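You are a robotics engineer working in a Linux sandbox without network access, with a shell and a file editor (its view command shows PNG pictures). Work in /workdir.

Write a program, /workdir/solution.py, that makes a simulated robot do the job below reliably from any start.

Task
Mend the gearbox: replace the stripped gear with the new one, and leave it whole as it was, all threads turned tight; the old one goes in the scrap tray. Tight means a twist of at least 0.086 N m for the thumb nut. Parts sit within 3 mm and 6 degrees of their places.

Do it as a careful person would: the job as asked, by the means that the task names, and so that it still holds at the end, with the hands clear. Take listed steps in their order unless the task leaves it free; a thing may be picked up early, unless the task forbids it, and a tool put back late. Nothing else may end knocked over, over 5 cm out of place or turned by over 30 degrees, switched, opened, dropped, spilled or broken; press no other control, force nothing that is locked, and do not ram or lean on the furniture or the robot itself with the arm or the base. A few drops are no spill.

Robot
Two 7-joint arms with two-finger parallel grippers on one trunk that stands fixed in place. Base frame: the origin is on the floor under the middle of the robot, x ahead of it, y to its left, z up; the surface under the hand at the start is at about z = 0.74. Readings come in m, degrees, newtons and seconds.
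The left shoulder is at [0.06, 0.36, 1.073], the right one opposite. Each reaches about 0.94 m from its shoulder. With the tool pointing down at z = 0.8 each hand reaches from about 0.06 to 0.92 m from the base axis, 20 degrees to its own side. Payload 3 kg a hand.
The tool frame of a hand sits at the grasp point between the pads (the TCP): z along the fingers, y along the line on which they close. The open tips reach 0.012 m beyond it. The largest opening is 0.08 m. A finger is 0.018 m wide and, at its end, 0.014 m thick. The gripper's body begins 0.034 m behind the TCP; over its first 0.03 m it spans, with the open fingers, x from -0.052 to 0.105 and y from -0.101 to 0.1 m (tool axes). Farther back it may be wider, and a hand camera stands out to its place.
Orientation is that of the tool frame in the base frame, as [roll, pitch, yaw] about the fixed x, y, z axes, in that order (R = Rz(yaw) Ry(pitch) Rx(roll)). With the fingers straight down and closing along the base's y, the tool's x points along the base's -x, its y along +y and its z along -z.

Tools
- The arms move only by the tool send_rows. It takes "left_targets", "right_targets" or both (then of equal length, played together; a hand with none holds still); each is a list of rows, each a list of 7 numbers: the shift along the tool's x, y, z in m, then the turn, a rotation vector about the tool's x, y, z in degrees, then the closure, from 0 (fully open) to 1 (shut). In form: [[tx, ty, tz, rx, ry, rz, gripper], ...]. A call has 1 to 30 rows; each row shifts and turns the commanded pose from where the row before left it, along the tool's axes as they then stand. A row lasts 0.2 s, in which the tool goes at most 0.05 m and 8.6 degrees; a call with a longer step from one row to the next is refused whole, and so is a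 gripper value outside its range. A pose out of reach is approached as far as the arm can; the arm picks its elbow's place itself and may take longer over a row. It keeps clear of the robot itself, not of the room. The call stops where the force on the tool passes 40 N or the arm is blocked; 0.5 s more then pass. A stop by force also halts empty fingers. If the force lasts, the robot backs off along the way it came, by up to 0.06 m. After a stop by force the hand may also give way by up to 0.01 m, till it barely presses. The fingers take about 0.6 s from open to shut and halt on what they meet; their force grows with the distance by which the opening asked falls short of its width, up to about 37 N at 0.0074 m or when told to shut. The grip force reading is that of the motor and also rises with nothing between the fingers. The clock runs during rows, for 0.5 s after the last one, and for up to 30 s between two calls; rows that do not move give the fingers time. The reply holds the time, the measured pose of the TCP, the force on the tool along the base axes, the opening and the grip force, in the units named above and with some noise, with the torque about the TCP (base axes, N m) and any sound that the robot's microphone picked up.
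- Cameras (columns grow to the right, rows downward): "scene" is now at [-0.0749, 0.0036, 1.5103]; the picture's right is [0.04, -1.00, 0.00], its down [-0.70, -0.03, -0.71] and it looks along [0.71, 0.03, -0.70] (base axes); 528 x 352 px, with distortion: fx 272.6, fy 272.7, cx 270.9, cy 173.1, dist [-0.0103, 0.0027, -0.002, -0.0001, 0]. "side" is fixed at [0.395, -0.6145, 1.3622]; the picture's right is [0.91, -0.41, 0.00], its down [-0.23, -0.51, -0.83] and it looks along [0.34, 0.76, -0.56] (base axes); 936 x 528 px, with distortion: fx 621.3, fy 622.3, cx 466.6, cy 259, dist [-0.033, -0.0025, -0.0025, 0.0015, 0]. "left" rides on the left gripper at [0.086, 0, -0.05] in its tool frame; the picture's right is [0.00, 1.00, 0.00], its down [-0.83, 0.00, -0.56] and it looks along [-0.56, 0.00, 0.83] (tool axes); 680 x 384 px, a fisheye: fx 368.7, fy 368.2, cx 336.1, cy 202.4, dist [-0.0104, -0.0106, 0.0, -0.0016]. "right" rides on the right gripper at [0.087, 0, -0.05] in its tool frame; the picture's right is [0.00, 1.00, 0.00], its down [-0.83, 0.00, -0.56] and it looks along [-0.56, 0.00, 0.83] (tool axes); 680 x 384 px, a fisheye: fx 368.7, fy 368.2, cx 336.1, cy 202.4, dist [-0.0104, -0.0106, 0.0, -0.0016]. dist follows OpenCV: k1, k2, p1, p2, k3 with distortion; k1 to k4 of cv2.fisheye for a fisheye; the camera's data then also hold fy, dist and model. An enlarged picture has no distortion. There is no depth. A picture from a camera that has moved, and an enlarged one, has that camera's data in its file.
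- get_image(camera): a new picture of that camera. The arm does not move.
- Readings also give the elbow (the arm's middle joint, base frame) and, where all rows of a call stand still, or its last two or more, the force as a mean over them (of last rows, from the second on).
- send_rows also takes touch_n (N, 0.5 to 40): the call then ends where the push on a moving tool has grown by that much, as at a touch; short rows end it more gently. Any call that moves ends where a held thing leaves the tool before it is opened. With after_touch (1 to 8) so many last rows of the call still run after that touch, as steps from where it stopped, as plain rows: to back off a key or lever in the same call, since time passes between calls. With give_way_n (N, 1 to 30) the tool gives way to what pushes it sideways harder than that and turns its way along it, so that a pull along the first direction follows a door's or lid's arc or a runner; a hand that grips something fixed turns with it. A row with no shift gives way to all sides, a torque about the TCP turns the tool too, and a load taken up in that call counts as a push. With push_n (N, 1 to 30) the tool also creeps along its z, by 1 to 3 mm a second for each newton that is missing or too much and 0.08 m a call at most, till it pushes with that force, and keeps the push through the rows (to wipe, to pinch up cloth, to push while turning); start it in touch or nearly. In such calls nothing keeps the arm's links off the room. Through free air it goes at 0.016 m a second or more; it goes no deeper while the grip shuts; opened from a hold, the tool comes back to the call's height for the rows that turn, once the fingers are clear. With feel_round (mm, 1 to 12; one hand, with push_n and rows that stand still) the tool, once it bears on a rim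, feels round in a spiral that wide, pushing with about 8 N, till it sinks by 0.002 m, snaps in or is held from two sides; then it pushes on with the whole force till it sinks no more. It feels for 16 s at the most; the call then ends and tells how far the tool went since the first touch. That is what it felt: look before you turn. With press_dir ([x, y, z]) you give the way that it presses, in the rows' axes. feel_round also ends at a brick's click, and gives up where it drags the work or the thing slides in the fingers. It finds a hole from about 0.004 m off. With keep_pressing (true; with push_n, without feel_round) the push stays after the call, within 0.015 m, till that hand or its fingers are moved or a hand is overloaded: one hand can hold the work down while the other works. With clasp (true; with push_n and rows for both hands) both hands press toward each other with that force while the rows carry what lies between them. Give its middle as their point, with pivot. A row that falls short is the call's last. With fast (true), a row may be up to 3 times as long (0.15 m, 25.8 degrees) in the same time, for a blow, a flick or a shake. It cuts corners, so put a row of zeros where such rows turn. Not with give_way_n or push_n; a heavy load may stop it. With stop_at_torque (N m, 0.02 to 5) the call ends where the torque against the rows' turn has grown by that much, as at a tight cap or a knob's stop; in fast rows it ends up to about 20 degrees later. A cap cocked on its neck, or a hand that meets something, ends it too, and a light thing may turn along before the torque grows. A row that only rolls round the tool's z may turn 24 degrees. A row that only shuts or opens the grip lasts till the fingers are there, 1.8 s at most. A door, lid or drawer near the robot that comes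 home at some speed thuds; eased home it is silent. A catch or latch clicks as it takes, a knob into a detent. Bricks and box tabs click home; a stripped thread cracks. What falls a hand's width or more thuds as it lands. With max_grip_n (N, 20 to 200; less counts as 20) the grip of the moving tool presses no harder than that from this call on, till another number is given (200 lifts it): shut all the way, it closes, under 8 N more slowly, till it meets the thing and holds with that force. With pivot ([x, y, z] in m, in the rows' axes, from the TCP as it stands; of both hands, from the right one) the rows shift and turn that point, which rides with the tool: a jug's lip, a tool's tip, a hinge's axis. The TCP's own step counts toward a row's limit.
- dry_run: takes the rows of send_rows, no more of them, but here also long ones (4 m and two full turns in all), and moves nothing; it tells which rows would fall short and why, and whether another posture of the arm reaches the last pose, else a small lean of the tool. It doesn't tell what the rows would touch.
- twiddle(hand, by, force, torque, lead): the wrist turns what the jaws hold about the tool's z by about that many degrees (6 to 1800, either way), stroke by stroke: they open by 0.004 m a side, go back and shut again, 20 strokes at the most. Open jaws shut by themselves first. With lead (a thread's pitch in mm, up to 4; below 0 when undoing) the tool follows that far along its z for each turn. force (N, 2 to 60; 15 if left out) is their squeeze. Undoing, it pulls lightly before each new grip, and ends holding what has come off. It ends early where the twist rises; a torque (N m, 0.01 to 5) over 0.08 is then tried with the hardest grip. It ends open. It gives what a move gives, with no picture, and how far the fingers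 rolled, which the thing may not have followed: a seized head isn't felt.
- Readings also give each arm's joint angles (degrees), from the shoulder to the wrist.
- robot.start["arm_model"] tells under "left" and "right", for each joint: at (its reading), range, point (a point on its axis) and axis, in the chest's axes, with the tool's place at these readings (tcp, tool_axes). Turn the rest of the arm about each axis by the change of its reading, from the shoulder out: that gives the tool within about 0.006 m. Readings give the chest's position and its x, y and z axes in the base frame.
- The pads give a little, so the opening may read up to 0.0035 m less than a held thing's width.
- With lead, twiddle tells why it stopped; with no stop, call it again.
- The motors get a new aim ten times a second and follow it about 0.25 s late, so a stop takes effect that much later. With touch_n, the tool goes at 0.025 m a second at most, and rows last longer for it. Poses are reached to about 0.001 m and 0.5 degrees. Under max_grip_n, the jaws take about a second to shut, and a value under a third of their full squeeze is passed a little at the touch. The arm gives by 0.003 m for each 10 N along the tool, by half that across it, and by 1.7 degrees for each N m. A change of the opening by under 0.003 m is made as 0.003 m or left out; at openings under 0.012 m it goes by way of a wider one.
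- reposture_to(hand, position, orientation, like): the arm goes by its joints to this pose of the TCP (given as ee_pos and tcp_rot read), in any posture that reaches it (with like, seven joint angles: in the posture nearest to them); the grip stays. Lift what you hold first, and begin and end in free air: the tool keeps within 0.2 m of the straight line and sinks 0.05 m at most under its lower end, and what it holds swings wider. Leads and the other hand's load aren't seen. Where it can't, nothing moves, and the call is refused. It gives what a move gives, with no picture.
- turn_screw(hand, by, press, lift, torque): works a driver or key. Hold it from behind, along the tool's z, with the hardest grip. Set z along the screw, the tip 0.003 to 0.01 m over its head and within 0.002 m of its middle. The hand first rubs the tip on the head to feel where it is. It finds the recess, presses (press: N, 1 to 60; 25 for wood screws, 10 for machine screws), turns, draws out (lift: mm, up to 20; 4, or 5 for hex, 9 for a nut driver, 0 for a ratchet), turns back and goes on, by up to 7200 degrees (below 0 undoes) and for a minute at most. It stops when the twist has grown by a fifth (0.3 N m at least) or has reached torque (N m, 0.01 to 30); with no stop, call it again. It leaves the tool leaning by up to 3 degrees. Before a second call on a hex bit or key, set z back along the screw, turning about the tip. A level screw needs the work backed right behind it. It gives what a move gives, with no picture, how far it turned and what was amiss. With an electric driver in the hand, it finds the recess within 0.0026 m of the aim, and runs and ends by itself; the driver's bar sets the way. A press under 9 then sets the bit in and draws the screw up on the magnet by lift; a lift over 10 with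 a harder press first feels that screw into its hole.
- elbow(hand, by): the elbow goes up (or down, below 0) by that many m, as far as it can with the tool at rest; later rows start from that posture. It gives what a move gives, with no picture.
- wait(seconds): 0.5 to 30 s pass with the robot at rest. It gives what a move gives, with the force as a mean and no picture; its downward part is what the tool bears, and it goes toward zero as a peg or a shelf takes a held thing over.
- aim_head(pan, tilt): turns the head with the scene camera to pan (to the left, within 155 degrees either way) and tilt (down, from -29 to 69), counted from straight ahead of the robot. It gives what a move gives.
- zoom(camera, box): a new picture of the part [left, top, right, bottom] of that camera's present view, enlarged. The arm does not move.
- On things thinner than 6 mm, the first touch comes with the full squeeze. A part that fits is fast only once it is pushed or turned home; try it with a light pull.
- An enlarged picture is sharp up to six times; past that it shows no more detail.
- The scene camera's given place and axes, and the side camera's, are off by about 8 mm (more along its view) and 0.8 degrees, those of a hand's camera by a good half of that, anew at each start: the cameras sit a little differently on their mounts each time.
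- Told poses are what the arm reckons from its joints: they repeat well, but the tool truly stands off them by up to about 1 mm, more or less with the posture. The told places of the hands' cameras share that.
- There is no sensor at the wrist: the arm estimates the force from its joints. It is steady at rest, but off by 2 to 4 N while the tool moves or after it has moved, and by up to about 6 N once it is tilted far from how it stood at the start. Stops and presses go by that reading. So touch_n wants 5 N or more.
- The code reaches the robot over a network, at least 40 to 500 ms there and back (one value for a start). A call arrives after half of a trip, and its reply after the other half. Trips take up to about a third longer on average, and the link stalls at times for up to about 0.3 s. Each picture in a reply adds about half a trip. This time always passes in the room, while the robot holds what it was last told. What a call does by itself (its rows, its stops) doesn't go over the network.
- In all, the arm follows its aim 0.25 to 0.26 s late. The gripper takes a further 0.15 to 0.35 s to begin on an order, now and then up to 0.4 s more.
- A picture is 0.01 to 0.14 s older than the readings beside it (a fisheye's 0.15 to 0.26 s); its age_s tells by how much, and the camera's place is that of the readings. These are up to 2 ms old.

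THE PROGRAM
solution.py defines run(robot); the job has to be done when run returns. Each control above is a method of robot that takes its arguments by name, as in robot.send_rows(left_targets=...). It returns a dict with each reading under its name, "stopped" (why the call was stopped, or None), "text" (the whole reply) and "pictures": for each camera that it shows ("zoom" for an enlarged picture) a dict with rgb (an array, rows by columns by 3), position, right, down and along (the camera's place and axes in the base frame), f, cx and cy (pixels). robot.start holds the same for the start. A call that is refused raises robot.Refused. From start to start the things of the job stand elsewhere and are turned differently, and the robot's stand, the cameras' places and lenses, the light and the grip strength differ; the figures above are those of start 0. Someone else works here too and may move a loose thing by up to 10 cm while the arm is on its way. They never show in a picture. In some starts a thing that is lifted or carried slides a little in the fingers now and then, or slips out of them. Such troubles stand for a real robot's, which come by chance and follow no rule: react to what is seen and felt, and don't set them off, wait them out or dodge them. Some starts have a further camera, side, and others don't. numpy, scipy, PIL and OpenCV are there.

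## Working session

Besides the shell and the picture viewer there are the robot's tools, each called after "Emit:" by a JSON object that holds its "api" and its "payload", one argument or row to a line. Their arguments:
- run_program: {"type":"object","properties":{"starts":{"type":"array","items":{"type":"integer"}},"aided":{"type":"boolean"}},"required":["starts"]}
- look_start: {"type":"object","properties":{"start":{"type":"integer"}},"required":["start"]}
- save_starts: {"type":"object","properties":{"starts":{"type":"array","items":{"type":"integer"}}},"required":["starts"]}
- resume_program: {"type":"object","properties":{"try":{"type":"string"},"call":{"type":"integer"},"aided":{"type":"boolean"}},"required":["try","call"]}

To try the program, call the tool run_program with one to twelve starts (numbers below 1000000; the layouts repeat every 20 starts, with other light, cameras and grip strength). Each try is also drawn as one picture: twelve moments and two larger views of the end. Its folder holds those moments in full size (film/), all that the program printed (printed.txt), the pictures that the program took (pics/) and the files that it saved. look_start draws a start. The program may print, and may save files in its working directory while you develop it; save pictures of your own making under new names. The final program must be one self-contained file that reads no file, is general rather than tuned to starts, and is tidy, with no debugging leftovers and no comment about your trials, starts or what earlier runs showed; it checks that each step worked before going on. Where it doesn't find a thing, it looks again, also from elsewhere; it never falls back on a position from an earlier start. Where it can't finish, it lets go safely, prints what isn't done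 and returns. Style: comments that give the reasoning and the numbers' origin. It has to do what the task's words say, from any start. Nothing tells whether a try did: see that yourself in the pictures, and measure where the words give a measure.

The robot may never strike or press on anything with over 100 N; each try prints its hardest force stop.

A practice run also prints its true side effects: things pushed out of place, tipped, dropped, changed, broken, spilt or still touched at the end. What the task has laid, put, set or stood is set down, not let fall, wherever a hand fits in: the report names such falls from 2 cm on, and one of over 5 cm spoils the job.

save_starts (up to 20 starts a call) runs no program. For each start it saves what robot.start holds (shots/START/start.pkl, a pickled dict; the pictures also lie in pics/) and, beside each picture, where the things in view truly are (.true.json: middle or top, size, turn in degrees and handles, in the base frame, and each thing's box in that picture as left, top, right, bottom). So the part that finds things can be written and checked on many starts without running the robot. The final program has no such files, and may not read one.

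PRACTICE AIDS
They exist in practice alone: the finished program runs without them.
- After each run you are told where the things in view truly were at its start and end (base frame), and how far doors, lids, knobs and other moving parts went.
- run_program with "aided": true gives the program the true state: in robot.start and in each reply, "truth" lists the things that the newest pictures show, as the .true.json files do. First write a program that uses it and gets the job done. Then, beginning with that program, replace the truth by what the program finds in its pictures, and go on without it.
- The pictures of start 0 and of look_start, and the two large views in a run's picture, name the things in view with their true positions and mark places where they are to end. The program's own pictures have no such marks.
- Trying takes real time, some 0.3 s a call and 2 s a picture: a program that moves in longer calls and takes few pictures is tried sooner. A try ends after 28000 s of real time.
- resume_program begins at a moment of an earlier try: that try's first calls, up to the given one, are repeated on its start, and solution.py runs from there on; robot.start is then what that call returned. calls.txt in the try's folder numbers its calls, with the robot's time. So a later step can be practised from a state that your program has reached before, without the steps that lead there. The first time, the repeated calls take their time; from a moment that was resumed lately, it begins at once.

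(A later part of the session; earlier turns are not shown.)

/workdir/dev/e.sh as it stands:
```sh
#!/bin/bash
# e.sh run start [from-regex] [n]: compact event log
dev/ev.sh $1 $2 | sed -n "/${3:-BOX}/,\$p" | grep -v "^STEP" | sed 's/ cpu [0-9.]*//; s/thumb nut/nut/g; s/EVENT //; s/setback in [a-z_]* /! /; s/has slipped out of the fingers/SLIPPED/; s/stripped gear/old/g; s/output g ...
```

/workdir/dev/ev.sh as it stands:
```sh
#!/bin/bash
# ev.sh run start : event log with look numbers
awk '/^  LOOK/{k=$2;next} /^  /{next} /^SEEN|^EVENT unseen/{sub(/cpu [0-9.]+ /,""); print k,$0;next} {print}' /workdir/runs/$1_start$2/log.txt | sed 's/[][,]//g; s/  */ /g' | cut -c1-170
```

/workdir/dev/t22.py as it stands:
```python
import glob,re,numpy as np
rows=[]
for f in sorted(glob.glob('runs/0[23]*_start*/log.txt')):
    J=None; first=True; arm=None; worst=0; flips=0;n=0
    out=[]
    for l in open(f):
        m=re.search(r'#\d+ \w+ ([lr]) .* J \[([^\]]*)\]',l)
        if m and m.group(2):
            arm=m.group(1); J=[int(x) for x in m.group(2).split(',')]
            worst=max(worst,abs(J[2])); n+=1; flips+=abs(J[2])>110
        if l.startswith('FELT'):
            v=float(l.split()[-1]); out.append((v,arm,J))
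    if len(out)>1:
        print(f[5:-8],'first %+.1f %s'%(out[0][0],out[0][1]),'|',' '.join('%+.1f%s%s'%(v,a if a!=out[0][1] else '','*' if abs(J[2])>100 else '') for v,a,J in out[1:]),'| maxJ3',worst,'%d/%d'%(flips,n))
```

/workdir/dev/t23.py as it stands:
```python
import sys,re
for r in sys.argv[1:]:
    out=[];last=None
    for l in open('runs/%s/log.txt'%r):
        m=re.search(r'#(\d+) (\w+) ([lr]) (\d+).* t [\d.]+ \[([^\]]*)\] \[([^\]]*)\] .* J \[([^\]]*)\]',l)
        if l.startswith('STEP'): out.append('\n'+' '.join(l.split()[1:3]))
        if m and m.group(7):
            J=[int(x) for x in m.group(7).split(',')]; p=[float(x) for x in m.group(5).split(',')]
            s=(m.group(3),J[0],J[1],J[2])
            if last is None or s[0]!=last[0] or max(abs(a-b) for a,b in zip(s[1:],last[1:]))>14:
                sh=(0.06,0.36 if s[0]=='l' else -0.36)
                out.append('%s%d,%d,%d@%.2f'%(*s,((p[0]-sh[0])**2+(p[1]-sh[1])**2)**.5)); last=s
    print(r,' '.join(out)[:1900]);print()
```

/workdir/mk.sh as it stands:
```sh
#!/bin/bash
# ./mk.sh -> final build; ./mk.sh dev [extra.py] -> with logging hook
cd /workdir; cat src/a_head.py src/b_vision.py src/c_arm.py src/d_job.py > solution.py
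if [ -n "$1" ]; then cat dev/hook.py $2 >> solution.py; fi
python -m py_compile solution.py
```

Emit:
{"api": "run_program", "payload": {
  "starts": [208,1082,63,96,82,228,248,268],
  "aided": true
}}

```text
start 208: the program ran to its end; ended at 844 s after 305 calls; force stops 0; side effects: none; picture: runs/039_start208/film.png
truly, at the start (base frame, m): new gear middle [0.492, -0.124, 0.754], turned -140.0 degrees; gearbox cover middle [0.592, -0.096, 0.829], turned -90.0 degrees; thumb nut middle [0.592, -0.043, 0.852], turned -90.0 degrees; thumb nut middle [0.592, -0.149, 0.852], turned -90.0 degrees; scrap tray top [0.524, -0.27, 0.744], turned 90.0 degrees; scrap tray middle [0.524, -0.27, 0.751], turned -90.0 degrees; inner ring middle [0.58, -0.406, 0.753], turned -90.0 degrees; rear rim half middle [0.58, -0.499, 0.773], turned -90.0 degrees; crawler tyre middle [0.71, -0.451, 0.76], turned -90.0 degrees
truly, at the end (base frame, m): new gear middle [0.592, -0.087, 0.819], turned -93.0 degrees; gearbox cover middle [0.593, -0.095, 0.829], turned -90.0 degrees; thumb nut middle [0.592, -0.043, 0.852], turned 7.0 degrees; thumb nut middle [0.592, -0.149, 0.852], turned 8.0 degrees; stripped gear middle [0.525, -0.269, 0.758], turned -90.0 degrees; scrap tray top [0.524, -0.27, 0.744], turned 90.0 degrees; spot lamp middle [0.492, 0.49, 0.765], turned -90.0 degrees; model jerry can middle [0.559, 0.53, 0.772], turned -90.0 degrees; spot lamp middle [0.492, 0.44, 0.765], turned -90.0 degrees; model jerry can middle [0.559, 0.462, 0.772], turned -90.0 degrees; spot lamp middle [0.492, 0.39, 0.765], turned -90.0 degrees
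The gearbox is mended.

start 1082: the program ran to its end; ended at 1024 s after 386 calls; force stops 0; side effects: none; picture: runs/039_start1082/film.png
truly, at the start (base frame, m): new gear middle [0.628, 0.126, 0.754], turned 131.0 degrees; gearbox cover middle [0.592, -0.046, 0.829], turned -90.0 degrees; thumb nut middle [0.592, 0.007, 0.852], turned -90.0 degrees; thumb nut middle [0.592, -0.099, 0.852], turned -90.0 degrees; scrap tray top [0.598, -0.222, 0.744], turned 74.0 degrees; inner ring middle [0.58, -0.356, 0.753], turned -90.0 degrees; crawler tyre middle [0.71, -0.401, 0.76], turned -90.0 degrees; rear rim half middle [0.58, -0.449, 0.773], turned -90.0 degrees; scrap tray middle [0.598, -0.222, 0.751], turned -106.0 degrees; front rim half middle [0.71, -0.541, 0.75], turned -90.0 degrees; model jerry can middle [0.559, 0.444, 0.772], turned -90.0 degrees
truly, at the end (base frame, m): new gear middle [0.592, -0.037, 0.819], turned 121.0 degrees; gearbox cover middle [0.592, -0.045, 0.829], turned -90.0 degrees; thumb nut middle [0.592, 0.007, 0.852], turned 23.0 degrees; thumb nut middle [0.592, -0.099, 0.852], turned 25.0 degrees; stripped gear middle [0.597, -0.221, 0.758], turned -90.0 degrees; scrap tray top [0.598, -0.222, 0.744], turned 74.0 degrees; spot lamp middle [0.492, 0.54, 0.765], turned -90.0 degrees; spot lamp middle [0.492, 0.49, 0.765], turned -90.0 degrees; model jerry can middle [0.559, 0.58, 0.772], turned -90.0 degrees; spot lamp middle [0.492, 0.44, 0.765], turned -90.0 degrees; model jerry can middle [0.559, 0.512, 0.772], turned -90.0 degrees
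Setback: the thumb nut has slipped out of the fingers.
Setback: the output gear has slipped out of the fingers.
Setback: the cover has slipped out of the fingers.
Setback: the cover has slipped out of the fingers.
The gearbox is mended.

start 63: the program ran to its end; ended at 917 s after 307 calls; force stops 0; side effects: none; picture: runs/039_start63/film.png
truly, at the start (base frame, m): new gear middle [0.465, 0.129, 0.754], turned 35.0 degrees; gearbox cover middle [0.592, 0.004, 0.829], turned -90.0 degrees; thumb nut middle [0.592, 0.057, 0.852], turned -90.0 degrees; thumb nut middle [0.592, -0.049, 0.852], turned -90.0 degrees; scrap tray top [0.592, -0.185, 0.744], turned 17.0 degrees; scrap tray middle [0.592, -0.185, 0.751], turned -163.0 degrees; inner ring middle [0.58, -0.306, 0.753], turned -90.0 degrees; crawler tyre middle [0.71, -0.351, 0.76], turned -90.0 degrees; rear rim half middle [0.58, -0.399, 0.773], turned -90.0 degrees; spot lamp middle [0.492, 0.49, 0.765], turned -90.0 degrees; front rim half middle [0.71, -0.491, 0.75], turned -90.0 degrees; model jerry can middle [0.559, 0.494, 0.772], turned -90.0 degrees; gearbox leaflet middle [0.81, 0.055, 0.873], turned -93.0 degrees
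truly, at the end (base frame, m): new gear middle [0.592, 0.013, 0.819], turned 33.0 degrees; gearbox cover middle [0.593, 0.004, 0.829], turned -90.0 degrees; thumb nut middle [0.592, 0.057, 0.852], turned 11.0 degrees; thumb nut middle [0.592, -0.049, 0.852], turned 29.0 degrees; stripped gear middle [0.593, -0.186, 0.758], turned -90.0 degrees; scrap tray top [0.592, -0.185, 0.744], turned 17.0 degrees; spot lamp middle [0.492, 0.59, 0.765], turned -90.0 degrees; spot lamp middle [0.492, 0.54, 0.765], turned -90.0 degrees; spot lamp middle [0.492, 0.49, 0.765], turned -90.0 degrees; model jerry can middle [0.559, 0.63, 0.772], turned -90.0 degrees; model jerry can middle [0.559, 0.562, 0.772], turned -90.0 degrees; model jerry can middle [0.559, 0.494, 0.772], turned -90.0 degrees
The gearbox is mended.

start 96: the program ran to its end; ended at 873 s after 300 calls; force stops 0; side effects: none; picture: runs/039_start96/film.png
truly, at the start (base frame, m): new gear middle [0.474, 0.151, 0.754], turned 137.0 degrees; gearbox cover middle [0.592, 0.054, 0.829], turned -90.0 degrees; thumb nut middle [0.592, 0.107, 0.852], turned -90.0 degrees; thumb nut middle [0.592, 0.001, 0.852], turned -90.0 degrees; scrap tray top [0.546, -0.122, 0.744], turned 89.0 degrees; inner ring middle [0.58, -0.256, 0.753], turned -90.0 degrees; scrap tray middle [0.546, -0.122, 0.751], turned -91.0 degrees; crawler tyre middle [0.71, -0.301, 0.76], turned -90.0 degrees; rear rim half middle [0.58, -0.349, 0.773], turned -90.0 degrees; model jerry can middle [0.559, 0.544, 0.772], turned -90.0 degrees; spot lamp middle [0.492, 0.54, 0.765], turned -90.0 degrees; front rim half middle [0.71, -0.441, 0.75], turned -90.0 degrees; cooler lid middle [0.637, 0.565, 0.755],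 turned -90.0 degrees; spot lamp middle [0.492, 0.59, 0.765], turned -90.0 degrees; model jerry can middle [0.559, 0.612, 0.772], turned -90.0 degrees; gearbox leaflet middle [0.833, 0.151, 0.873], turned -71.0 degrees
truly, at the end (base frame, m): new gear middle [0.592, 0.063, 0.819], turned 134.0 degrees; gearbox cover middle [0.592, 0.054, 0.829], turned -90.0 degrees; thumb nut middle [0.592, 0.107, 0.852], turned -31.0 degrees; thumb nut middle [0.592, 0.001, 0.852], turned 27.0 degrees; stripped gear middle [0.547, -0.124, 0.758], turned -90.0 degrees; scrap tray top [0.546, -0.122, 0.744], turned 89.0 degrees; spot lamp middle [0.492, 0.64, 0.765], turned -90.0 degrees; spot lamp middle [0.492, 0.59, 0.765], turned -90.0 degrees; spot lamp middle [0.492, 0.54, 0.765], turned -90.0 degrees; model jerry can middle [0.559, 0.68, 0.772], turned -90.0 degrees; model jerry can middle [0.559, 0.612, 0.772], turned -90.0 degrees; model jerry can middle [0.559, 0.544, 0.772], turned -90.0 degrees
The gearbox is mended.

start 82: the program ran to its end; ended at 823 s after 314 calls; force stops 0; side effects: none; picture: runs/039_start82/film.png
truly, at the start (base frame, m): new gear middle [0.628, 0.126, 0.754], turned 131.0 degrees; gearbox cover middle [0.592, -0.046, 0.829], turned -90.0 degrees; thumb nut middle [0.592, 0.007, 0.852], turned -90.0 degrees; thumb nut middle [0.592, -0.099, 0.852], turned -90.0 degrees; scrap tray top [0.598, -0.222, 0.744], turned 74.0 degrees; model jerry can middle [0.559, 0.444, 0.772], turned -90.0 degrees; spot lamp middle [0.492, 0.44, 0.765], turned -90.0 degrees; inner ring middle [0.58, -0.356, 0.753], turned -90.0 degrees; scrap tray middle [0.598, -0.222, 0.751], turned -106.0 degrees; rear rim half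 middle [0.58, -0.449, 0.773], turned -90.0 degrees; cooler lid middle [0.637, 0.465, 0.755], turned -90.0 degrees; spot lamp middle [0.492, 0.49, 0.765], turned -90.0 degrees; model jerry can middle [0.559, 0.512, 0.772], turned -90.0 degrees; crawler tyre middle [0.71, -0.401, 0.76], turned -90.0 degrees; model fire extinguisher middle [0.719, 0.475, 0.772], turned -90.0 degrees
truly, at the end (base frame, m): new gear middle [0.592, -0.037, 0.819], turned 121.0 degrees; gearbox cover middle [0.593, -0.046, 0.829], turned -90.0 degrees; thumb nut middle [0.592, 0.007, 0.852], turned 2.0 degrees; thumb nut middle [0.592, -0.099, 0.852], turned -12.0 degrees; stripped gear middle [0.597, -0.221, 0.758], turned -90.0 degrees; scrap tray top [0.598, -0.222, 0.744], turned 74.0 degrees; spot lamp middle [0.492, 0.54, 0.765], turned -90.0 degrees; spot lamp middle [0.492, 0.49, 0.765], turned -90.0 degrees; model jerry can middle [0.559, 0.58, 0.772], turned -90.0 degrees; spot lamp middle [0.492, 0.44, 0.765], turned -90.0 degrees; model jerry can middle [0.559, 0.512, 0.772], turned -90.0 degrees
Setback: the output gear has slipped out of the fingers.
The gearbox is mended.

start 228: the program ran to its end; ended at 790 s after 297 calls; force stops 0; side effects: none; picture: runs/039_start228/film.png
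truly, at the start (base frame, m): new gear middle [0.492, -0.124, 0.754], turned -140.0 degrees; gearbox cover middle [0.592, -0.096, 0.829], turned -90.0 degrees; thumb nut middle [0.592, -0.043, 0.852], turned -90.0 degrees; thumb nut middle [0.592, -0.149, 0.852], turned -90.0 degrees; scrap tray top [0.523, -0.27, 0.744], turned 90.0 degrees; inner ring middle [0.58, -0.406, 0.753], turned -90.0 degrees; model jerry can middle [0.559, 0.394, 0.772], turned -90.0 degrees; scrap tray middle [0.523, -0.27, 0.751], turned -90.0 degrees; spot lamp middle [0.492, 0.39, 0.765], turned -90.0 degrees; cooler lid middle [0.637, 0.415, 0.755], turned -90.0 degrees; rear rim half middle [0.58, -0.499, 0.773], turned -90.0 degrees; crawler tyre middle [0.71, -0.451, 0.76], turned -90.0 degrees; model fire extinguisher middle [0.719, 0.425, 0.772], turned -90.0 degrees; model jerry can middle [0.559, 0.462, 0.772], turned -90.0 degrees; spot lamp middle [0.492, 0.44, 0.765], turned -90.0 degrees; gearbox leaflet middle [0.872, -0.094, 0.873], turned -74.0 degrees
truly, at the end (base frame, m): new gear middle [0.592, -0.087, 0.819], turned -93.0 degrees; gearbox cover middle [0.592, -0.096, 0.829], turned -90.0 degrees; thumb nut middle [0.592, -0.043, 0.852], turned 9.0 degrees; thumb nut middle [0.592, -0.149, 0.852], turned -4.0 degrees; stripped gear middle [0.521, -0.27, 0.758], turned -90.0 degrees; scrap tray top [0.523, -0.27, 0.744], turned 90.0 degrees; spot lamp middle [0.492, 0.49, 0.765], turned -90.0 degrees; model jerry can middle [0.559, 0.53, 0.772], turned -90.0 degrees; spot lamp middle [0.492, 0.44, 0.765], turned -90.0 degrees; model jerry can middle [0.559, 0.462, 0.772], turned -90.0 degrees; spot lamp middle [0.492, 0.39, 0.765], turned -90.0 degrees
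The gearbox is mended.

start 248: the program ran to its end; ended at 926 s after 360 calls; force stops 0; side effects: none; picture: runs/039_start248/film.png
truly, at the start (base frame, m): new gear middle [0.492, -0.124, 0.754], turned -140.0 degrees; gearbox cover middle [0.592, -0.096, 0.829], turned -90.0 degrees; thumb nut middle [0.592, -0.043, 0.852], turned -90.0 degrees; thumb nut middle [0.592, -0.149, 0.852], turned -90.0 degrees; scrap tray top [0.524, -0.27, 0.744], turned 90.0 degrees; scrap tray middle [0.524, -0.27, 0.751], turned -90.0 degrees; inner ring middle [0.58, -0.406, 0.753], turned -90.0 degrees; rear rim half middle [0.58, -0.499, 0.773], turned -90.0 degrees
truly, at the end (base frame, m): new gear middle [0.592, -0.087, 0.819], turned -121.0 degrees; gearbox cover middle [0.592, -0.095, 0.829], turned -90.0 degrees; thumb nut middle [0.592, -0.043, 0.852], turned -9.0 degrees; thumb nut middle [0.592, -0.149, 0.852], turned 1.0 degrees; stripped gear middle [0.524, -0.269, 0.758], turned -90.0 degrees; scrap tray top [0.524, -0.27, 0.744], turned 90.0 degrees; spot lamp middle [0.492, 0.49, 0.765], turned -90.0 degrees; model jerry can middle [0.559, 0.53, 0.772], turned -90.0 degrees; spot lamp middle [0.492, 0.44, 0.765], turned -90.0 degrees; model jerry can middle [0.559, 0.462, 0.772], turned -90.0 degrees; spot lamp middle [0.492, 0.39, 0.765], turned -90.0 degrees
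Setback: the thumb nut has slipped out of the fingers.
Setback: the output gear has slipped out of the fingers.
Setback: the fingers did not get the new gear free.
The gearbox is mended.

start 268: the program ran to its end; ended at 1065 s after 360 calls; force stops 0; side effects: none; picture: runs/039_start268/film.png
truly, at the start (base frame, m): new gear middle [0.492, -0.124, 0.754], turned -140.0 degrees; gearbox cover middle [0.592, -0.096, 0.829], turned -90.0 degrees; thumb nut middle [0.592, -0.043, 0.852], turned -90.0 degrees; thumb nut middle [0.592, -0.149, 0.852], turned -90.0 degrees; scrap tray top [0.524, -0.27, 0.744], turned 90.0 degrees; inner ring middle [0.58, -0.406, 0.753], turned -90.0 degrees; model jerry can middle [0.559, 0.394, 0.772], turned -90.0 degrees; rear rim half middle [0.58, -0.499, 0.773], turned -90.0 degrees; scrap tray middle [0.524, -0.27, 0.751], turned -90.0 degrees; spot lamp middle [0.492, 0.39, 0.765], turned -90.0 degrees; crawler tyre middle [0.71, -0.451, 0.76], turned -90.0 degrees; cooler lid middle [0.637, 0.415, 0.755], turned -90.0 degrees; model fire extinguisher middle [0.719, 0.425, 0.772], turned -90.0 degrees; model jerry can middle [0.559, 0.462, 0.772], turned -90.0 degrees; spot lamp middle [0.492, 0.44, 0.765], turned -90.0 degrees; front rim half middle [0.71, -0.591, 0.75], turned -90.0 degrees
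truly, at the end (base frame, m): new gear middle [0.592, -0.087, 0.819], turned -94.0 degrees; gearbox cover middle [0.593, -0.096, 0.829], turned -90.0 degrees; thumb nut middle [0.592, -0.043, 0.852], turned 4.0 degrees; thumb nut middle [0.592, -0.149, 0.852], turned -5.0 degrees; stripped gear middle [0.524, -0.267, 0.758], turned -90.0 degrees; scrap tray top [0.524, -0.27, 0.744], turned 90.0 degrees; spot lamp middle [0.492, 0.49, 0.765], turned -90.0 degrees; model jerry can middle [0.559, 0.53, 0.772], turned -90.0 degrees; spot lamp middle [0.492, 0.44, 0.765], turned -90.0 degrees; model jerry can middle [0.559, 0.462, 0.772], turned -90.0 degrees; spot lamp middle [0.492, 0.39, 0.765], turned -90.0 degrees
Setback: the output gear has slipped out of the fingers.
The gearbox is mended.
```

```bash
cd /workdir && python dev/t22.py | grep ^039 | cut -c1-130; grep -c repo runs/039_start*/log.txt; python dev/t23.py 039_start208 | cut -c1-200 | head -16; dev/e.sh 039 248 "new" 60 | tail -32
```

```text
039_start1082 first +0.2 r | -0.1 -0.1 -0.2 +0.1 +0.0 +0.0 | maxJ3 122 1/317
039_start208 first -1.2 r | -0.0 -0.1 -0.2 -0.3 -0.1 +0.1 | maxJ3 122 1/262
039_start228 first +0.6 r | -0.2 -0.1 -0.3 -0.2 -0.1 +0.1 | maxJ3 123 1/254
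039_start248 first +0.5 r | -0.0 +0.0 +0.0 -0.1 +0.0 +0.0 | maxJ3 94 0/296
039_start268 first +0.0 r | +0.2 -0.2 +0.0 +0.0 -0.1 -0.1 | maxJ3 78 0/288
039_start63 first +0.4 l | -0.0 +0.0 -0.1 +0.0 -0.1 -0.1 | maxJ3 123 1/264
039_start82 first +1.3 r | -0.3 -0.1 -0.1 +0.0 -0.2 -0.2 | maxJ3 122 1/264
039_start96 first +1.1 l | -0.3 -0.5 -0.1 +0.0 -0.1 +0.1 | maxJ3 123 1/257
runs/039_start1082/log.txt:1
runs/039_start208/log.txt:2
runs/039_start228/log.txt:2
runs/039_start248/log.txt:2
runs/039_start268/log.txt:1
runs/039_start63/log.txt:3
runs/039_start82/log.txt:2
runs/039_start96/log.txt:3
039_start208 r-21,-35,-27@0.38 l1,-45,-45@0.38 l39,23,-3@0.67 l17,25,24@0.67 l-41,-32,-9@0.38 l0,-44,-44@0.38 r11,17,22@0.62 r-10,22,46@0.63 r-4,9,26@0.58 r-11,25,39@0.59 r-40,9,68@0.49 r-17,5,45@0.49
take_off thumb r-10,21,45@0.62 r-31,40,75@0.62 r-16,39,51@0.62 r-26,55,65@0.62 r-12,34,45@0.49 r-35,17,72@0.49 
take_off thumb r-52,35,82@0.57 r-153,71,122@0.38 r-21,-35,-27@0.38 r33,8,-12@0.57 r32,23,-10@0.57 r12,22,10@0.57 r34,28,8@0.54 r30,12,13@0.53 
take_off cover r13,12,14@0.60 r18,28,8@0.59 r34,43,10@0.67 r5,13,22@0.60 r20,12,6@0.60 
take_off spacer r5,11,20@0.59 r16,26,8@0.59 r12,-6,15@0.41 
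take_off output r10,12,14@0.59 r15,27,9@0.59 r17,-6,21@0.42 
scrap stripped r11,14,17@0.60 r26,13,1@0.60 r17,30,10@0.60 r3,4,7@0.48 r5,24,5@0.47 r2,3,9@0.47 
scrap stripped 
put_on new r4,4,24@0.49 r13,19,14@0.49 
put_on output r4,-8,34@0.42 r-16,-10,55@0.42 r-1,-6,40@0.42 r0,15,32@0.42 r-8,-7,46@0.42 r-9,27,34@0.58 
put_on spacer r-21,-9,48@0.41 r-50,-27,81@0.41 r-33,-12,62@0.41 r-24,19,41@0.41 r-36,-13,65@0.41 r-22,34,47@0.58 
put_on cover r-4,48,60@0.67 r17,33,31@0.67 r5,42,46@0.67 r-18,34,46@0.59 
put_on thumb r-41,26,78@0.49 r-12,7,49@0.49 r-30,13,66@0.49 r-10,29,42@0.49 r-30,13,67@0.49 r-11,36,45@0.62 r12,30,20@0.62 r-6,36,40@0.62 r29,29,2@0.62 
put_on thumb r44,11,-1@0.53 r22,12,20@0.54 r36,33,6@0.53 r31,12,11@0.53 r40,23,-18@0.57 r21,22,1@0.57 r49,25,-27@0.57 r12,23,9@0.57 
scrap stripped r0,0,11@0.47 r-20,-35,-28@0.38

k011 cover right 592 -96.1 829 h-90 t0 s0.83 T 0.592 -0.096 0.829 y-90 t0
k012 spacer right 592 -116 837 h0 t0 s0.86 T 0.592 -0.117 0.837 y-90 t0
k013 spacer right 592 -116 837 h0 t0 s0.88 T 0.592 -0.117 0.837 y-90 t0
k014 out right 592 -116 824 h-0 t1 s0.66 T 0.592 -0.117 0.823 y-90 t0
! the out SLIPPED
k015 out right 592 -116 824 h0 t0 s0.68 T 0.592 -0.117 0.823 y-90 t0
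k016 old right 592 -86.5 819 h0 t0 s0.67 T 0.592 -0.087 0.819 y-90 t0
k017 old right 524 -268 758 h0 t0 s0.70 T 0.524 -0.269 0.758 y-90 t0
k018 new right 492 -123 754 h0 t0 s0.72 T 0.492 -0.124 0.754 y-140 t0
GRIP new yaw 44 lean 0 at 492 -123 770 release 0 room 8.3
! the fingers did not get the new free
k019 unseen new right at 492 -123 0.74 T 0.507 -0.182 0.754 y-130 t0
k021 unseen new right at 468 -62 0.74 T 0.507 -0.182 0.754 y-130 t0
k022 new right 507 -182 754 h0 t0 s0.73 T 0.507 -0.182 0.754 y-130 t0
GRIP new yaw 82 lean 0 at 507 -182 770 release 0 room 10.4
FELT new -0.0
k023 out right 416 -169 749 h0 t0 s0.81 T 0.416 -0.169 0.748 y-90 t0
GRIP out yaw 88 lean 0 at 416 -169 762 release 0 room 34.0
FELT out 0.0
k024 spacer right 422 -96.5 745 h0 t0 s0.94 T 0.422 -0.097 0.745 y-90 t0
GRIP spacer yaw 96 lean 0 at 422 -97 755 release 0 room 19.3
FELT spacer 0.0
k025 cover right 530 96.4 757 h-89 t0 s0.93 T 0.53 0.096 0.757 y-90 t0
GRIP cover yaw 91 lean 0 at 531 96 767 play 0.024 release 0 room 11.7
FELT cover -0.1
k026 nut right 465 -58.5 746 h0 t0 s0.91 T 0.465 -0.059 0.746 y62 t0
GRIP nut yaw 127 lean 0 at 465 -59 755 release 0 room 13.5
FELT nut 0.0
k027 nut right 448 0.8 746 h0 t0 s0.92 T 0.448 0.0 0.746 y46 t0
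GRIP nut yaw 103 lean 0 at 449 1 755 release 0 room 32.5
FELT nut 0.0
k028 old right 524 -268 758 h0 t0 s0.72 T 0.524 -0.269 0.758 y-90 t0
```

```bash
cd /workdir && ./mk.sh && python -m pyflakes solution.py 2>/dev/null; wc -l solution.py; grep -n -i "truth\|hook\|pickle\|open(\"" solution.py; awk 'length>112' solution.py | wc -l; md5sum solution.py
```

```text
1538 solution.py
0
80a0c49dfd2e41a34107be020fd8ebd6  solution.py
```

Emit:
{"api": "run_program", "payload": {
  "starts": [312,313,314,315,316,317,318,319,320,321,322,323]
}}

```text
start 312: the program ran to its end; ended at 796 s after 322 calls; force stops 0; side effects: none; picture: runs/040_start312/film.png
truly, at the start (base frame, m): new gear middle [0.466, -0.108, 0.754], turned 53.0 degrees; gearbox cover middle [0.642, -0.046, 0.829], turned -90.0 degrees; thumb nut middle [0.642, 0.007, 0.852], turned -90.0 degrees; thumb nut middle [0.642, -0.099, 0.852], turned -90.0 degrees; scrap tray top [0.698, -0.22, 0.744], turned 110.0 degrees; inner ring middle [0.63, -0.356, 0.753], turned -90.0 degrees; rear rim half middle [0.63, -0.449, 0.773], turned -90.0 degrees; crawler tyre middle [0.76, -0.401, 0.76], turned -90.0 degrees; scrap tray middle [0.698, -0.22, 0.751], turned -70.0 degrees; front rim half middle [0.76, -0.541, 0.75], turned -90.0 degrees
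truly, at the end (base frame, m): new gear middle [0.642, -0.037, 0.819], turned 52.0 degrees; gearbox cover middle [0.643, -0.045, 0.829], turned -90.0 degrees; thumb nut middle [0.642, 0.007, 0.852], turned 11.0 degrees; thumb nut middle [0.642, -0.099, 0.852], turned 1.0 degrees; stripped gear middle [0.699, -0.218, 0.758], turned -90.0 degrees; scrap tray top [0.698, -0.22, 0.744], turned 110.0 degrees; spot lamp middle [0.542, 0.54, 0.765], turned -90.0 degrees; spot lamp middle [0.542, 0.49, 0.765], turned -90.0 degrees; model jerry can middle [0.609, 0.58, 0.772], turned -90.0 degrees; spot lamp middle [0.542, 0.44, 0.765], turned -90.0 degrees
Setback: the spacer has slipped out of the fingers.
The gearbox is mended.

start 313: the program ran to its end; ended at 894 s after 335 calls; force stops 0; side effects: none; picture: runs/040_start313/film.png
truly, at the start (base frame, m): new gear middle [0.743, -0.018, 0.754], turned 64.0 degrees; gearbox cover middle [0.642, 0.004, 0.829], turned -90.0 degrees; thumb nut middle [0.642, 0.057, 0.852], turned -90.0 degrees; thumb nut middle [0.642, -0.049, 0.852], turned -90.0 degrees; scrap tray top [0.514, -0.092, 0.744], turned 91.0 degrees; scrap tray middle [0.514, -0.092, 0.751], turned -89.0 degrees; inner ring middle [0.63, -0.306, 0.753], turned -90.0 degrees; gearbox leaflet middle [0.92, 0.052, 0.873], turned -81.0 degrees; model jerry can middle [0.609, 0.494, 0.772], turned -90.0 degrees; rear rim half middle [0.63, -0.399, 0.773], turned -90.0 degrees; spot lamp middle [0.542, 0.49, 0.765], turned -90.0 degrees; crawler tyre middle [0.76, -0.351, 0.76], turned -90.0 degrees; cooler lid middle [0.687, 0.515, 0.755], turned -90.0 degrees; model fire extinguisher middle [0.769, 0.525, 0.772], turned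 -90.0 degrees; spot lamp middle [0.542, 0.54, 0.765], turned -90.0 degrees
truly, at the end (base frame, m): new gear middle [0.642, 0.013, 0.819], turned 7.0 degrees; gearbox cover middle [0.642, 0.004, 0.829], turned -90.0 degrees; thumb nut middle [0.642, 0.057, 0.852], turned 23.0 degrees; thumb nut middle [0.642, -0.049, 0.852], turned -4.0 degrees; stripped gear middle [0.514, -0.089, 0.758], turned -90.0 degrees; scrap tray top [0.514, -0.092, 0.744], turned 91.0 degrees; spot lamp middle [0.542, 0.59, 0.765], turned -90.0 degrees; spot lamp middle [0.542, 0.54, 0.765], turned -90.0 degrees; spot lamp middle [0.542, 0.49, 0.765], turned -90.0 degrees; model jerry can middle [0.609, 0.63, 0.772], turned -90.0 degrees; model jerry can middle [0.609, 0.562, 0.772], turned -90.0 degrees
Setback: the fingers did not get the thumb nut free.
The gearbox is mended.

start 314: the program ran to its end; ended at 832 s after 299 calls; force stops 0; side effects: none; picture: runs/040_start314/film.png
truly, at the start (base frame, m): new gear middle [0.515, 0.241, 0.754], turned 101.0 degrees; gearbox cover middle [0.592, 0.054, 0.829], turned -90.0 degrees; thumb nut middle [0.592, 0.107, 0.852], turned -90.0 degrees; thumb nut middle [0.592, 0.001, 0.852], turned -90.0 degrees; scrap tray top [0.571, -0.108, 0.744], turned -132.0 degrees; scrap tray middle [0.571, -0.108, 0.751], turned 48.0 degrees; inner ring middle [0.58, -0.256, 0.753], turned -90.0 degrees; crawler tyre middle [0.71, -0.301, 0.76], turned -90.0 degrees; rear rim half middle [0.58, -0.349, 0.773], turned -90.0 degrees; gearbox leaflet middle [0.849, 0.137, 0.873], turned -71.0 degrees; front rim half middle [0.71, -0.441, 0.75], turned -90.0 degrees
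truly, at the end (base frame, m): new gear middle [0.592, 0.063, 0.819], turned 86.0 degrees; gearbox cover middle [0.592, 0.055, 0.829], turned -89.0 degrees; thumb nut middle [0.592, 0.107, 0.852], turned -54.0 degrees; thumb nut middle [0.592, 0.001, 0.852], turned -40.0 degrees; stripped gear middle [0.571, -0.11, 0.758], turned -90.0 degrees; scrap tray top [0.571, -0.108, 0.744], turned -132.0 degrees; spot lamp middle [0.492, 0.64, 0.765], turned -90.0 degrees; spot lamp middle [0.492, 0.59, 0.765], turned -90.0 degrees; spot lamp middle [0.492, 0.54, 0.765], turned -90.0 degrees; model jerry can middle [0.559, 0.68, 0.772], turned -90.0 degrees; model jerry can middle [0.559, 0.612, 0.772], turned -90.0 degrees; model jerry can middle [0.559, 0.544, 0.772], turned -90.0 degrees
Setback: the thumb nut has slipped out of the fingers.
The gearbox is mended.

start 315: the program ran to its end; ended at 832 s after 329 calls; force stops 0; side effects: none; picture: runs/040_start315/film.png
truly, at the start (base frame, m): new gear middle [0.609, 0.263, 0.754], turned 108.0 degrees; gearbox cover middle [0.642, 0.054, 0.829], turned -90.0 degrees; thumb nut middle [0.642, 0.107, 0.852], turned -90.0 degrees; thumb nut middle [0.642, 0.001, 0.852], turned -90.0 degrees; scrap tray top [0.671, -0.135, 0.744], turned 106.0 degrees; inner ring middle [0.63, -0.256, 0.753], turned -90.0 degrees; scrap tray middle [0.671, -0.135, 0.751], turned -74.0 degrees; rear rim half middle [0.63, -0.349, 0.773], turned -90.0 degrees; crawler tyre middle [0.76, -0.301, 0.76], turned -90.0 degrees; model jerry can middle [0.609, 0.544, 0.772], turned -90.0 degrees; spot lamp middle [0.542, 0.54, 0.765], turned -90.0 degrees; front rim half middle [0.76, -0.441, 0.75], turned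 -90.0 degrees; cooler lid middle [0.687, 0.565, 0.755], turned -90.0 degrees; spot lamp middle [0.542, 0.59, 0.765], turned -90.0 degrees; gearbox leaflet middle [0.892, -0.001, 0.873], turned -83.0 degrees; model jerry can middle [0.609, 0.612, 0.772], turned -90.0 degrees
truly, at the end (base frame, m): new gear middle [0.642, 0.063, 0.819], turned 90.0 degrees; gearbox cover middle [0.642, 0.054, 0.829], turned -90.0 degrees; thumb nut middle [0.642, 0.107, 0.852], turned -33.0 degrees; thumb nut middle [0.642, 0.001, 0.852], turned -35.0 degrees; stripped gear middle [0.67, -0.135, 0.758], turned -90.0 degrees; scrap tray top [0.671, -0.135, 0.744], turned 106.0 degrees; spot lamp middle [0.542, 0.64, 0.765], turned -90.0 degrees; spot lamp middle [0.542, 0.59, 0.765], turned -90.0 degrees; spot lamp middle [0.542, 0.54, 0.765], turned -90.0 degrees; model jerry can middle [0.609, 0.68, 0.772], turned -90.0 degrees; model jerry can middle [0.609, 0.612, 0.772], turned -90.0 degrees
Setback: the output gear has slipped out of the fingers.
The gearbox is mended.

start 316: the program ran to its end; ended at 831 s after 308 calls; force stops 0; side effects: none; picture: runs/040_start316/film.png
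truly, at the start (base frame, m): new gear middle [0.474, 0.151, 0.754], turned 137.0 degrees; gearbox cover middle [0.592, 0.054, 0.829], turned -90.0 degrees; thumb nut middle [0.592, 0.107, 0.852], turned -90.0 degrees; thumb nut middle [0.592, 0.001, 0.852], turned -90.0 degrees; scrap tray top [0.546, -0.122, 0.744], turned 89.0 degrees; scrap tray middle [0.546, -0.122, 0.751], turned -91.0 degrees; inner ring middle [0.58, -0.256, 0.753], turned -90.0 degrees; gearbox leaflet middle [0.833, 0.151, 0.873], turned -71.0 degrees; rear rim half middle [0.58, -0.349, 0.773], turned -90.0 degrees; crawler tyre middle [0.71, -0.301, 0.76], turned -90.0 degrees; model jerry can middle [0.559, 0.544, 0.772], turned -90.0 degrees; spot lamp middle [0.492, 0.54, 0.765], turned -90.0 degrees
truly, at the end (base frame, m): new gear middle [0.592, 0.063, 0.819], turned 134.0 degrees; gearbox cover middle [0.592, 0.055, 0.829], turned -90.0 degrees; thumb nut middle [0.592, 0.107, 0.852], turned -36.0 degrees; thumb nut middle [0.592, 0.001, 0.852], turned 24.0 degrees; stripped gear middle [0.544, -0.122, 0.758], turned -90.0 degrees; scrap tray top [0.546, -0.122, 0.744], turned 89.0 degrees; spot lamp middle [0.492, 0.64, 0.765], turned -90.0 degrees; spot lamp middle [0.492, 0.59, 0.765], turned -90.0 degrees; spot lamp middle [0.492, 0.54, 0.765], turned -90.0 degrees; model jerry can middle [0.559, 0.68, 0.772], turned -90.0 degrees; model jerry can middle [0.559, 0.612, 0.772], turned -90.0 degrees; model jerry can middle [0.559, 0.544, 0.772], turned -90.0 degrees
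The gearbox is mended.

start 317: the program ran to its end; ended at 890 s after 303 calls; force stops 1, the hardest at 40 N; side effects: none; picture: runs/040_start317/film.png
truly, at the start (base frame, m): new gear middle [0.64, 0.202, 0.754], turned -25.0 degrees; gearbox cover middle [0.642, 0.054, 0.829], turned -90.0 degrees; thumb nut middle [0.642, 0.107, 0.852], turned -90.0 degrees; thumb nut middle [0.642, 0.001, 0.852], turned -90.0 degrees; scrap tray top [0.681, -0.15, 0.744], turned 78.0 degrees; inner ring middle [0.63, -0.256, 0.753], turned -90.0 degrees; model jerry can middle [0.609, 0.544, 0.772], turned -90.0 degrees; scrap tray middle [0.681, -0.15, 0.751], turned -102.0 degrees; spot lamp middle [0.542, 0.54, 0.765], turned -90.0 degrees; crawler tyre middle [0.76, -0.301, 0.76], turned -90.0 degrees; rear rim half middle [0.63, -0.349, 0.773], turned -90.0 degrees; cooler lid middle [0.687, 0.565, 0.755], turned -90.0 degrees; gearbox leaflet middle [0.938, 0.132, 0.873], turned -88.0 degrees; spot lamp middle [0.542, 0.59, 0.765], turned -90.0 degrees; model fire extinguisher middle [0.769, 0.575, 0.772], turned -90.0 degrees; model jerry can middle [0.609, 0.612, 0.772], turned -90.0 degrees
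truly, at the end (base frame, m): new gear middle [0.642, 0.063, 0.819], turned -40.0 degrees; gearbox cover middle [0.643, 0.054, 0.829], turned -90.0 degrees; thumb nut middle [0.642, 0.107, 0.852], turned -45.0 degrees; thumb nut middle [0.642, 0.001, 0.852], turned -35.0 degrees; stripped gear middle [0.682, -0.149, 0.758], turned -90.0 degrees; scrap tray top [0.681, -0.15, 0.744], turned 78.0 degrees; spot lamp middle [0.542, 0.64, 0.765], turned -90.0 degrees; spot lamp middle [0.542, 0.59, 0.765], turned -90.0 degrees; spot lamp middle [0.542, 0.54, 0.765], turned -90.0 degrees; model jerry can middle [0.609, 0.68, 0.772], turned -90.0 degrees; model jerry can middle [0.609, 0.612, 0.772], turned -90.0 degrees
The gearbox is mended.

start 318: the program ran to its end; ended at 878 s after 343 calls; force stops 0; side effects: none; picture: runs/040_start318/film.png
truly, at the start (base frame, m): new gear middle [0.702, 0.193, 0.754], turned 137.0 degrees; gearbox cover middle [0.742, 0.004, 0.829], turned -90.0 degrees; thumb nut middle [0.742, 0.057, 0.852], turned -90.0 degrees; thumb nut middle [0.742, -0.049, 0.852], turned -90.0 degrees; scrap tray top [0.629, -0.136, 0.744], turned 96.0 degrees; scrap tray middle [0.629, -0.136, 0.751], turned -84.0 degrees; inner ring middle [0.73, -0.306, 0.753], turned -90.0 degrees; rear rim half middle [0.73, -0.399, 0.773], turned -90.0 degrees; spot lamp middle [0.642, 0.49, 0.765], turned -90.0 degrees; model jerry can middle [0.709, 0.494, 0.772], turned -90.0 degrees; crawler tyre middle [0.86, -0.351, 0.76], turned -90.0 degrees
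truly, at the end (base frame, m): new gear middle [0.742, 0.013, 0.819], turned 121.0 degrees; gearbox cover middle [0.742, 0.004, 0.829], turned -89.0 degrees; thumb nut middle [0.742, 0.057, 0.852], turned -37.0 degrees; thumb nut middle [0.742, -0.049, 0.852], turned 13.0 degrees; stripped gear middle [0.628, -0.138, 0.758], turned -90.0 degrees; scrap tray top [0.629, -0.136, 0.744], turned 96.0 degrees
Setback: the fingers did not get the output gear free.
The gearbox is mended.

start 319: the program ran to its end; ended at 870 s after 302 calls; force stops 0; side effects: none; picture: runs/040_start319/film.png
truly, at the start (base frame, m): new gear middle [0.555, 0.288, 0.754], turned -160.0 degrees; gearbox cover middle [0.592, 0.054, 0.829], turned -90.0 degrees; thumb nut middle [0.592, 0.107, 0.852], turned -90.0 degrees; thumb nut middle [0.592, 0.001, 0.852], turned -90.0 degrees; scrap tray top [0.64, -0.127, 0.744], turned -33.0 degrees; spot lamp middle [0.492, 0.54, 0.765], turned -90.0 degrees; model jerry can middle [0.559, 0.544, 0.772], turned -90.0 degrees; scrap tray middle [0.64, -0.127, 0.751], turned 147.0 degrees; spot lamp middle [0.492, 0.59, 0.765], turned -90.0 degrees; inner ring middle [0.58, -0.256, 0.753], turned -90.0 degrees; model jerry can middle [0.559, 0.612, 0.772], turned -90.0 degrees; crawler tyre middle [0.71, -0.301, 0.76], turned -90.0 degrees; cooler lid middle [0.637, 0.565, 0.755], turned -90.0 degrees; gearbox leaflet middle [0.885, 0.061, 0.873], turned -96.0 degrees; spot lamp middle [0.492, 0.64, 0.765], turned -90.0 degrees
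truly, at the end (base frame, m): new gear middle [0.592, 0.063, 0.819], turned 179.0 degrees; gearbox cover middle [0.591, 0.054, 0.829], turned -90.0 degrees; thumb nut middle [0.592, 0.107, 0.852], turned -43.0 degrees; thumb nut middle [0.592, 0.001, 0.852], turned 27.0 degrees; stripped gear middle [0.639, -0.129, 0.758], turned -90.0 degrees; scrap tray top [0.64, -0.127, 0.744], turned -33.0 degrees; spot lamp middle [0.492, 0.64, 0.765], turned -90.0 degrees; spot lamp middle [0.492, 0.59, 0.765], turned -90.0 degrees; spot lamp middle [0.492, 0.54, 0.765], turned -90.0 degrees; model jerry can middle [0.559, 0.68, 0.772], turned -90.0 degrees; model jerry can middle [0.559, 0.612, 0.772], turned -90.0 degrees; model jerry can middle [0.559, 0.544, 0.772], turned -90.0 degrees
The gearbox is mended.

start 320: the program ran to its end; ended at 866 s after 320 calls; force stops 0; side effects: none; picture: runs/040_start320/film.png
truly, at the start (base frame, m): new gear middle [0.648, 0.153, 0.754], turned 41.0 degrees; gearbox cover middle [0.692, 0.004, 0.829], turned -90.0 degrees; thumb nut middle [0.692, 0.057, 0.852], turned -90.0 degrees; thumb nut middle [0.692, -0.049, 0.852], turned -90.0 degrees; scrap tray top [0.644, -0.179, 0.744], turned 100.0 degrees; scrap tray middle [0.644, -0.179, 0.751], turned -80.0 degrees; inner ring middle [0.68, -0.306, 0.753], turned -90.0 degrees; spot lamp middle [0.592, 0.49, 0.765], turned -90.0 degrees; model jerry can middle [0.659, 0.494, 0.772], turned -90.0 degrees; rear rim half middle [0.68, -0.399, 0.773], turned -90.0 degrees; spot lamp middle [0.592, 0.54, 0.765], turned -90.0 degrees
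truly, at the end (base frame, m): new gear middle [0.692, 0.013, 0.819], turned 31.0 degrees; gearbox cover middle [0.692, 0.004, 0.829], turned -90.0 degrees; thumb nut middle [0.692, 0.057, 0.852], turned -21.0 degrees; thumb nut middle [0.692, -0.049, 0.852], turned 8.0 degrees; stripped gear middle [0.645, -0.178, 0.758], turned -90.0 degrees; scrap tray top [0.644, -0.179, 0.744], turned 100.0 degrees; spot lamp middle [0.592, 0.59, 0.765], turned -90.0 degrees; spot lamp middle [0.592, 0.54, 0.765], turned -90.0 degrees
The gearbox is mended.

start 321: the program ran to its end; ended at 827 s after 316 calls; force stops 0; side effects: none; picture: runs/040_start321/film.png
truly, at the start (base frame, m): new gear middle [0.526, 0.13, 0.754], turned 110.0 degrees; gearbox cover middle [0.592, -0.096, 0.829], turned -90.0 degrees; thumb nut middle [0.592, -0.043, 0.852], turned -90.0 degrees; thumb nut middle [0.592, -0.149, 0.852], turned -90.0 degrees; scrap tray top [0.627, -0.258, 0.744], turned 92.0 degrees; model jerry can middle [0.559, 0.394, 0.772], turned -90.0 degrees; cooler lid middle [0.637, 0.415, 0.755], turned -90.0 degrees; model fire extinguisher middle [0.719, 0.425, 0.772], turned -90.0 degrees; spot lamp middle [0.492, 0.39, 0.765], turned -90.0 degrees; inner ring middle [0.58, -0.406, 0.753], turned -90.0 degrees; model jerry can middle [0.559, 0.462, 0.772], turned -90.0 degrees; scrap tray middle [0.627, -0.258, 0.751], turned -88.0 degrees; spot lamp middle [0.492, 0.44, 0.765], turned -90.0 degrees; rear rim half middle [0.58, -0.499, 0.773], turned -90.0 degrees; model gas bottle middle [0.719, 0.51, 0.772], turned -90.0 degrees
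truly, at the end (base frame, m): new gear middle [0.592, -0.087, 0.819], turned 93.0 degrees; gearbox cover middle [0.592, -0.095, 0.829], turned -91.0 degrees; thumb nut middle [0.592, -0.043, 0.852], turned 8.0 degrees; thumb nut middle [0.592, -0.149, 0.852], turned 26.0 degrees; stripped gear middle [0.627, -0.256, 0.758], turned -90.0 degrees; scrap tray top [0.627, -0.258, 0.744], turned 92.0 degrees; spot lamp middle [0.492, 0.49, 0.765], turned -90.0 degrees; model jerry can middle [0.559, 0.53, 0.772], turned -90.0 degrees; spot lamp middle [0.492, 0.44, 0.765], turned -90.0 degrees; model jerry can middle [0.559, 0.462, 0.772], turned -90.0 degrees; spot lamp middle [0.492, 0.39, 0.765], turned -90.0 degrees
The gearbox is mended.

start 322: the program ran to its end; ended at 860 s after 318 calls; force stops 1, the hardest at 40 N; side effects: none; picture: runs/040_start322/film.png
truly, at the start (base frame, m): new gear middle [0.628, 0.126, 0.754], turned 131.0 degrees; gearbox cover middle [0.592, -0.046, 0.829], turned -90.0 degrees; thumb nut middle [0.592, 0.007, 0.852], turned -90.0 degrees; thumb nut middle [0.592, -0.099, 0.852], turned -90.0 degrees; scrap tray top [0.598, -0.222, 0.744], turned 74.0 degrees; scrap tray middle [0.598, -0.222, 0.751], turned -106.0 degrees; inner ring middle [0.58, -0.356, 0.753], turned -90.0 degrees; model jerry can middle [0.559, 0.444, 0.772], turned -90.0 degrees; rear rim half middle [0.58, -0.449, 0.773], turned -90.0 degrees; spot lamp middle [0.492, 0.44, 0.765], turned -90.0 degrees; crawler tyre middle [0.71, -0.401, 0.76], turned -90.0 degrees
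truly, at the end (base frame, m): new gear middle [0.592, -0.037, 0.819], turned 120.0 degrees; gearbox cover middle [0.593, -0.046, 0.829], turned -90.0 degrees; thumb nut middle [0.592, 0.007, 0.852], turned 4.0 degrees; thumb nut middle [0.592, -0.099, 0.852], turned -4.0 degrees; stripped gear middle [0.597, -0.221, 0.758], turned -90.0 degrees; scrap tray top [0.598, -0.222, 0.744], turned 74.0 degrees; spot lamp middle [0.492, 0.54, 0.765], turned -90.0 degrees; spot lamp middle [0.492, 0.49, 0.765], turned -90.0 degrees; model jerry can middle [0.559, 0.58, 0.772], turned -90.0 degrees; spot lamp middle [0.492, 0.44, 0.765], turned -90.0 degrees; model jerry can middle [0.559, 0.512, 0.772], turned -90.0 degrees
Setback: the right arm was stopped: stopped in row 2 (right hand): the force on the tool passed its limit at 40 N (the readings are from after the stop); the commanded pose is now the measured one.
The gearbox is mended.

start 323: the program ran to its end; ended at 830 s after 321 calls; force stops 0; side effects: none; picture: runs/040_start323/film.png
truly, at the start (base frame, m): new gear middle [0.465, 0.129, 0.754], turned 35.0 degrees; gearbox cover middle [0.592, 0.004, 0.829], turned -90.0 degrees; thumb nut middle [0.592, 0.057, 0.852], turned -90.0 degrees; thumb nut middle [0.592, -0.049, 0.852], turned -90.0 degrees; scrap tray top [0.592, -0.185, 0.744], turned 17.0 degrees; scrap tray middle [0.592, -0.185, 0.751], turned -163.0 degrees; inner ring middle [0.58, -0.306, 0.753], turned -90.0 degrees; crawler tyre middle [0.71, -0.351, 0.76], turned -90.0 degrees; rear rim half middle [0.58, -0.399, 0.773], turned -90.0 degrees; gearbox leaflet middle [0.81, 0.055, 0.873], turned -93.0 degrees; front rim half middle [0.71, -0.491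, 0.75], turned -90.0 degrees
truly, at the end (base frame, m): new gear middle [0.592, 0.013, 0.819], turned 63.0 degrees; gearbox cover middle [0.593, 0.004, 0.829], turned -90.0 degrees; thumb nut middle [0.592, 0.057, 0.852], turned -23.0 degrees; thumb nut middle [0.592, -0.049, 0.852], turned 32.0 degrees; stripped gear middle [0.593, -0.188, 0.758], turned -90.0 degrees; scrap tray top [0.592, -0.185, 0.744], turned 17.0 degrees; spot lamp middle [0.492, 0.59, 0.765], turned -90.0 degrees; spot lamp middle [0.492, 0.54, 0.765], turned -90.0 degrees; spot lamp middle [0.492, 0.49, 0.765], turned -90.0 degrees; model jerry can middle [0.559, 0.63, 0.772], turned -90.0 degrees; model jerry can middle [0.559, 0.562, 0.772], turned -90.0 degrees; model jerry can middle [0.559, 0.494, 0.772], turned -90.0 degrees
Setback: the new gear has slipped out of the fingers.
The gearbox is mended.
```

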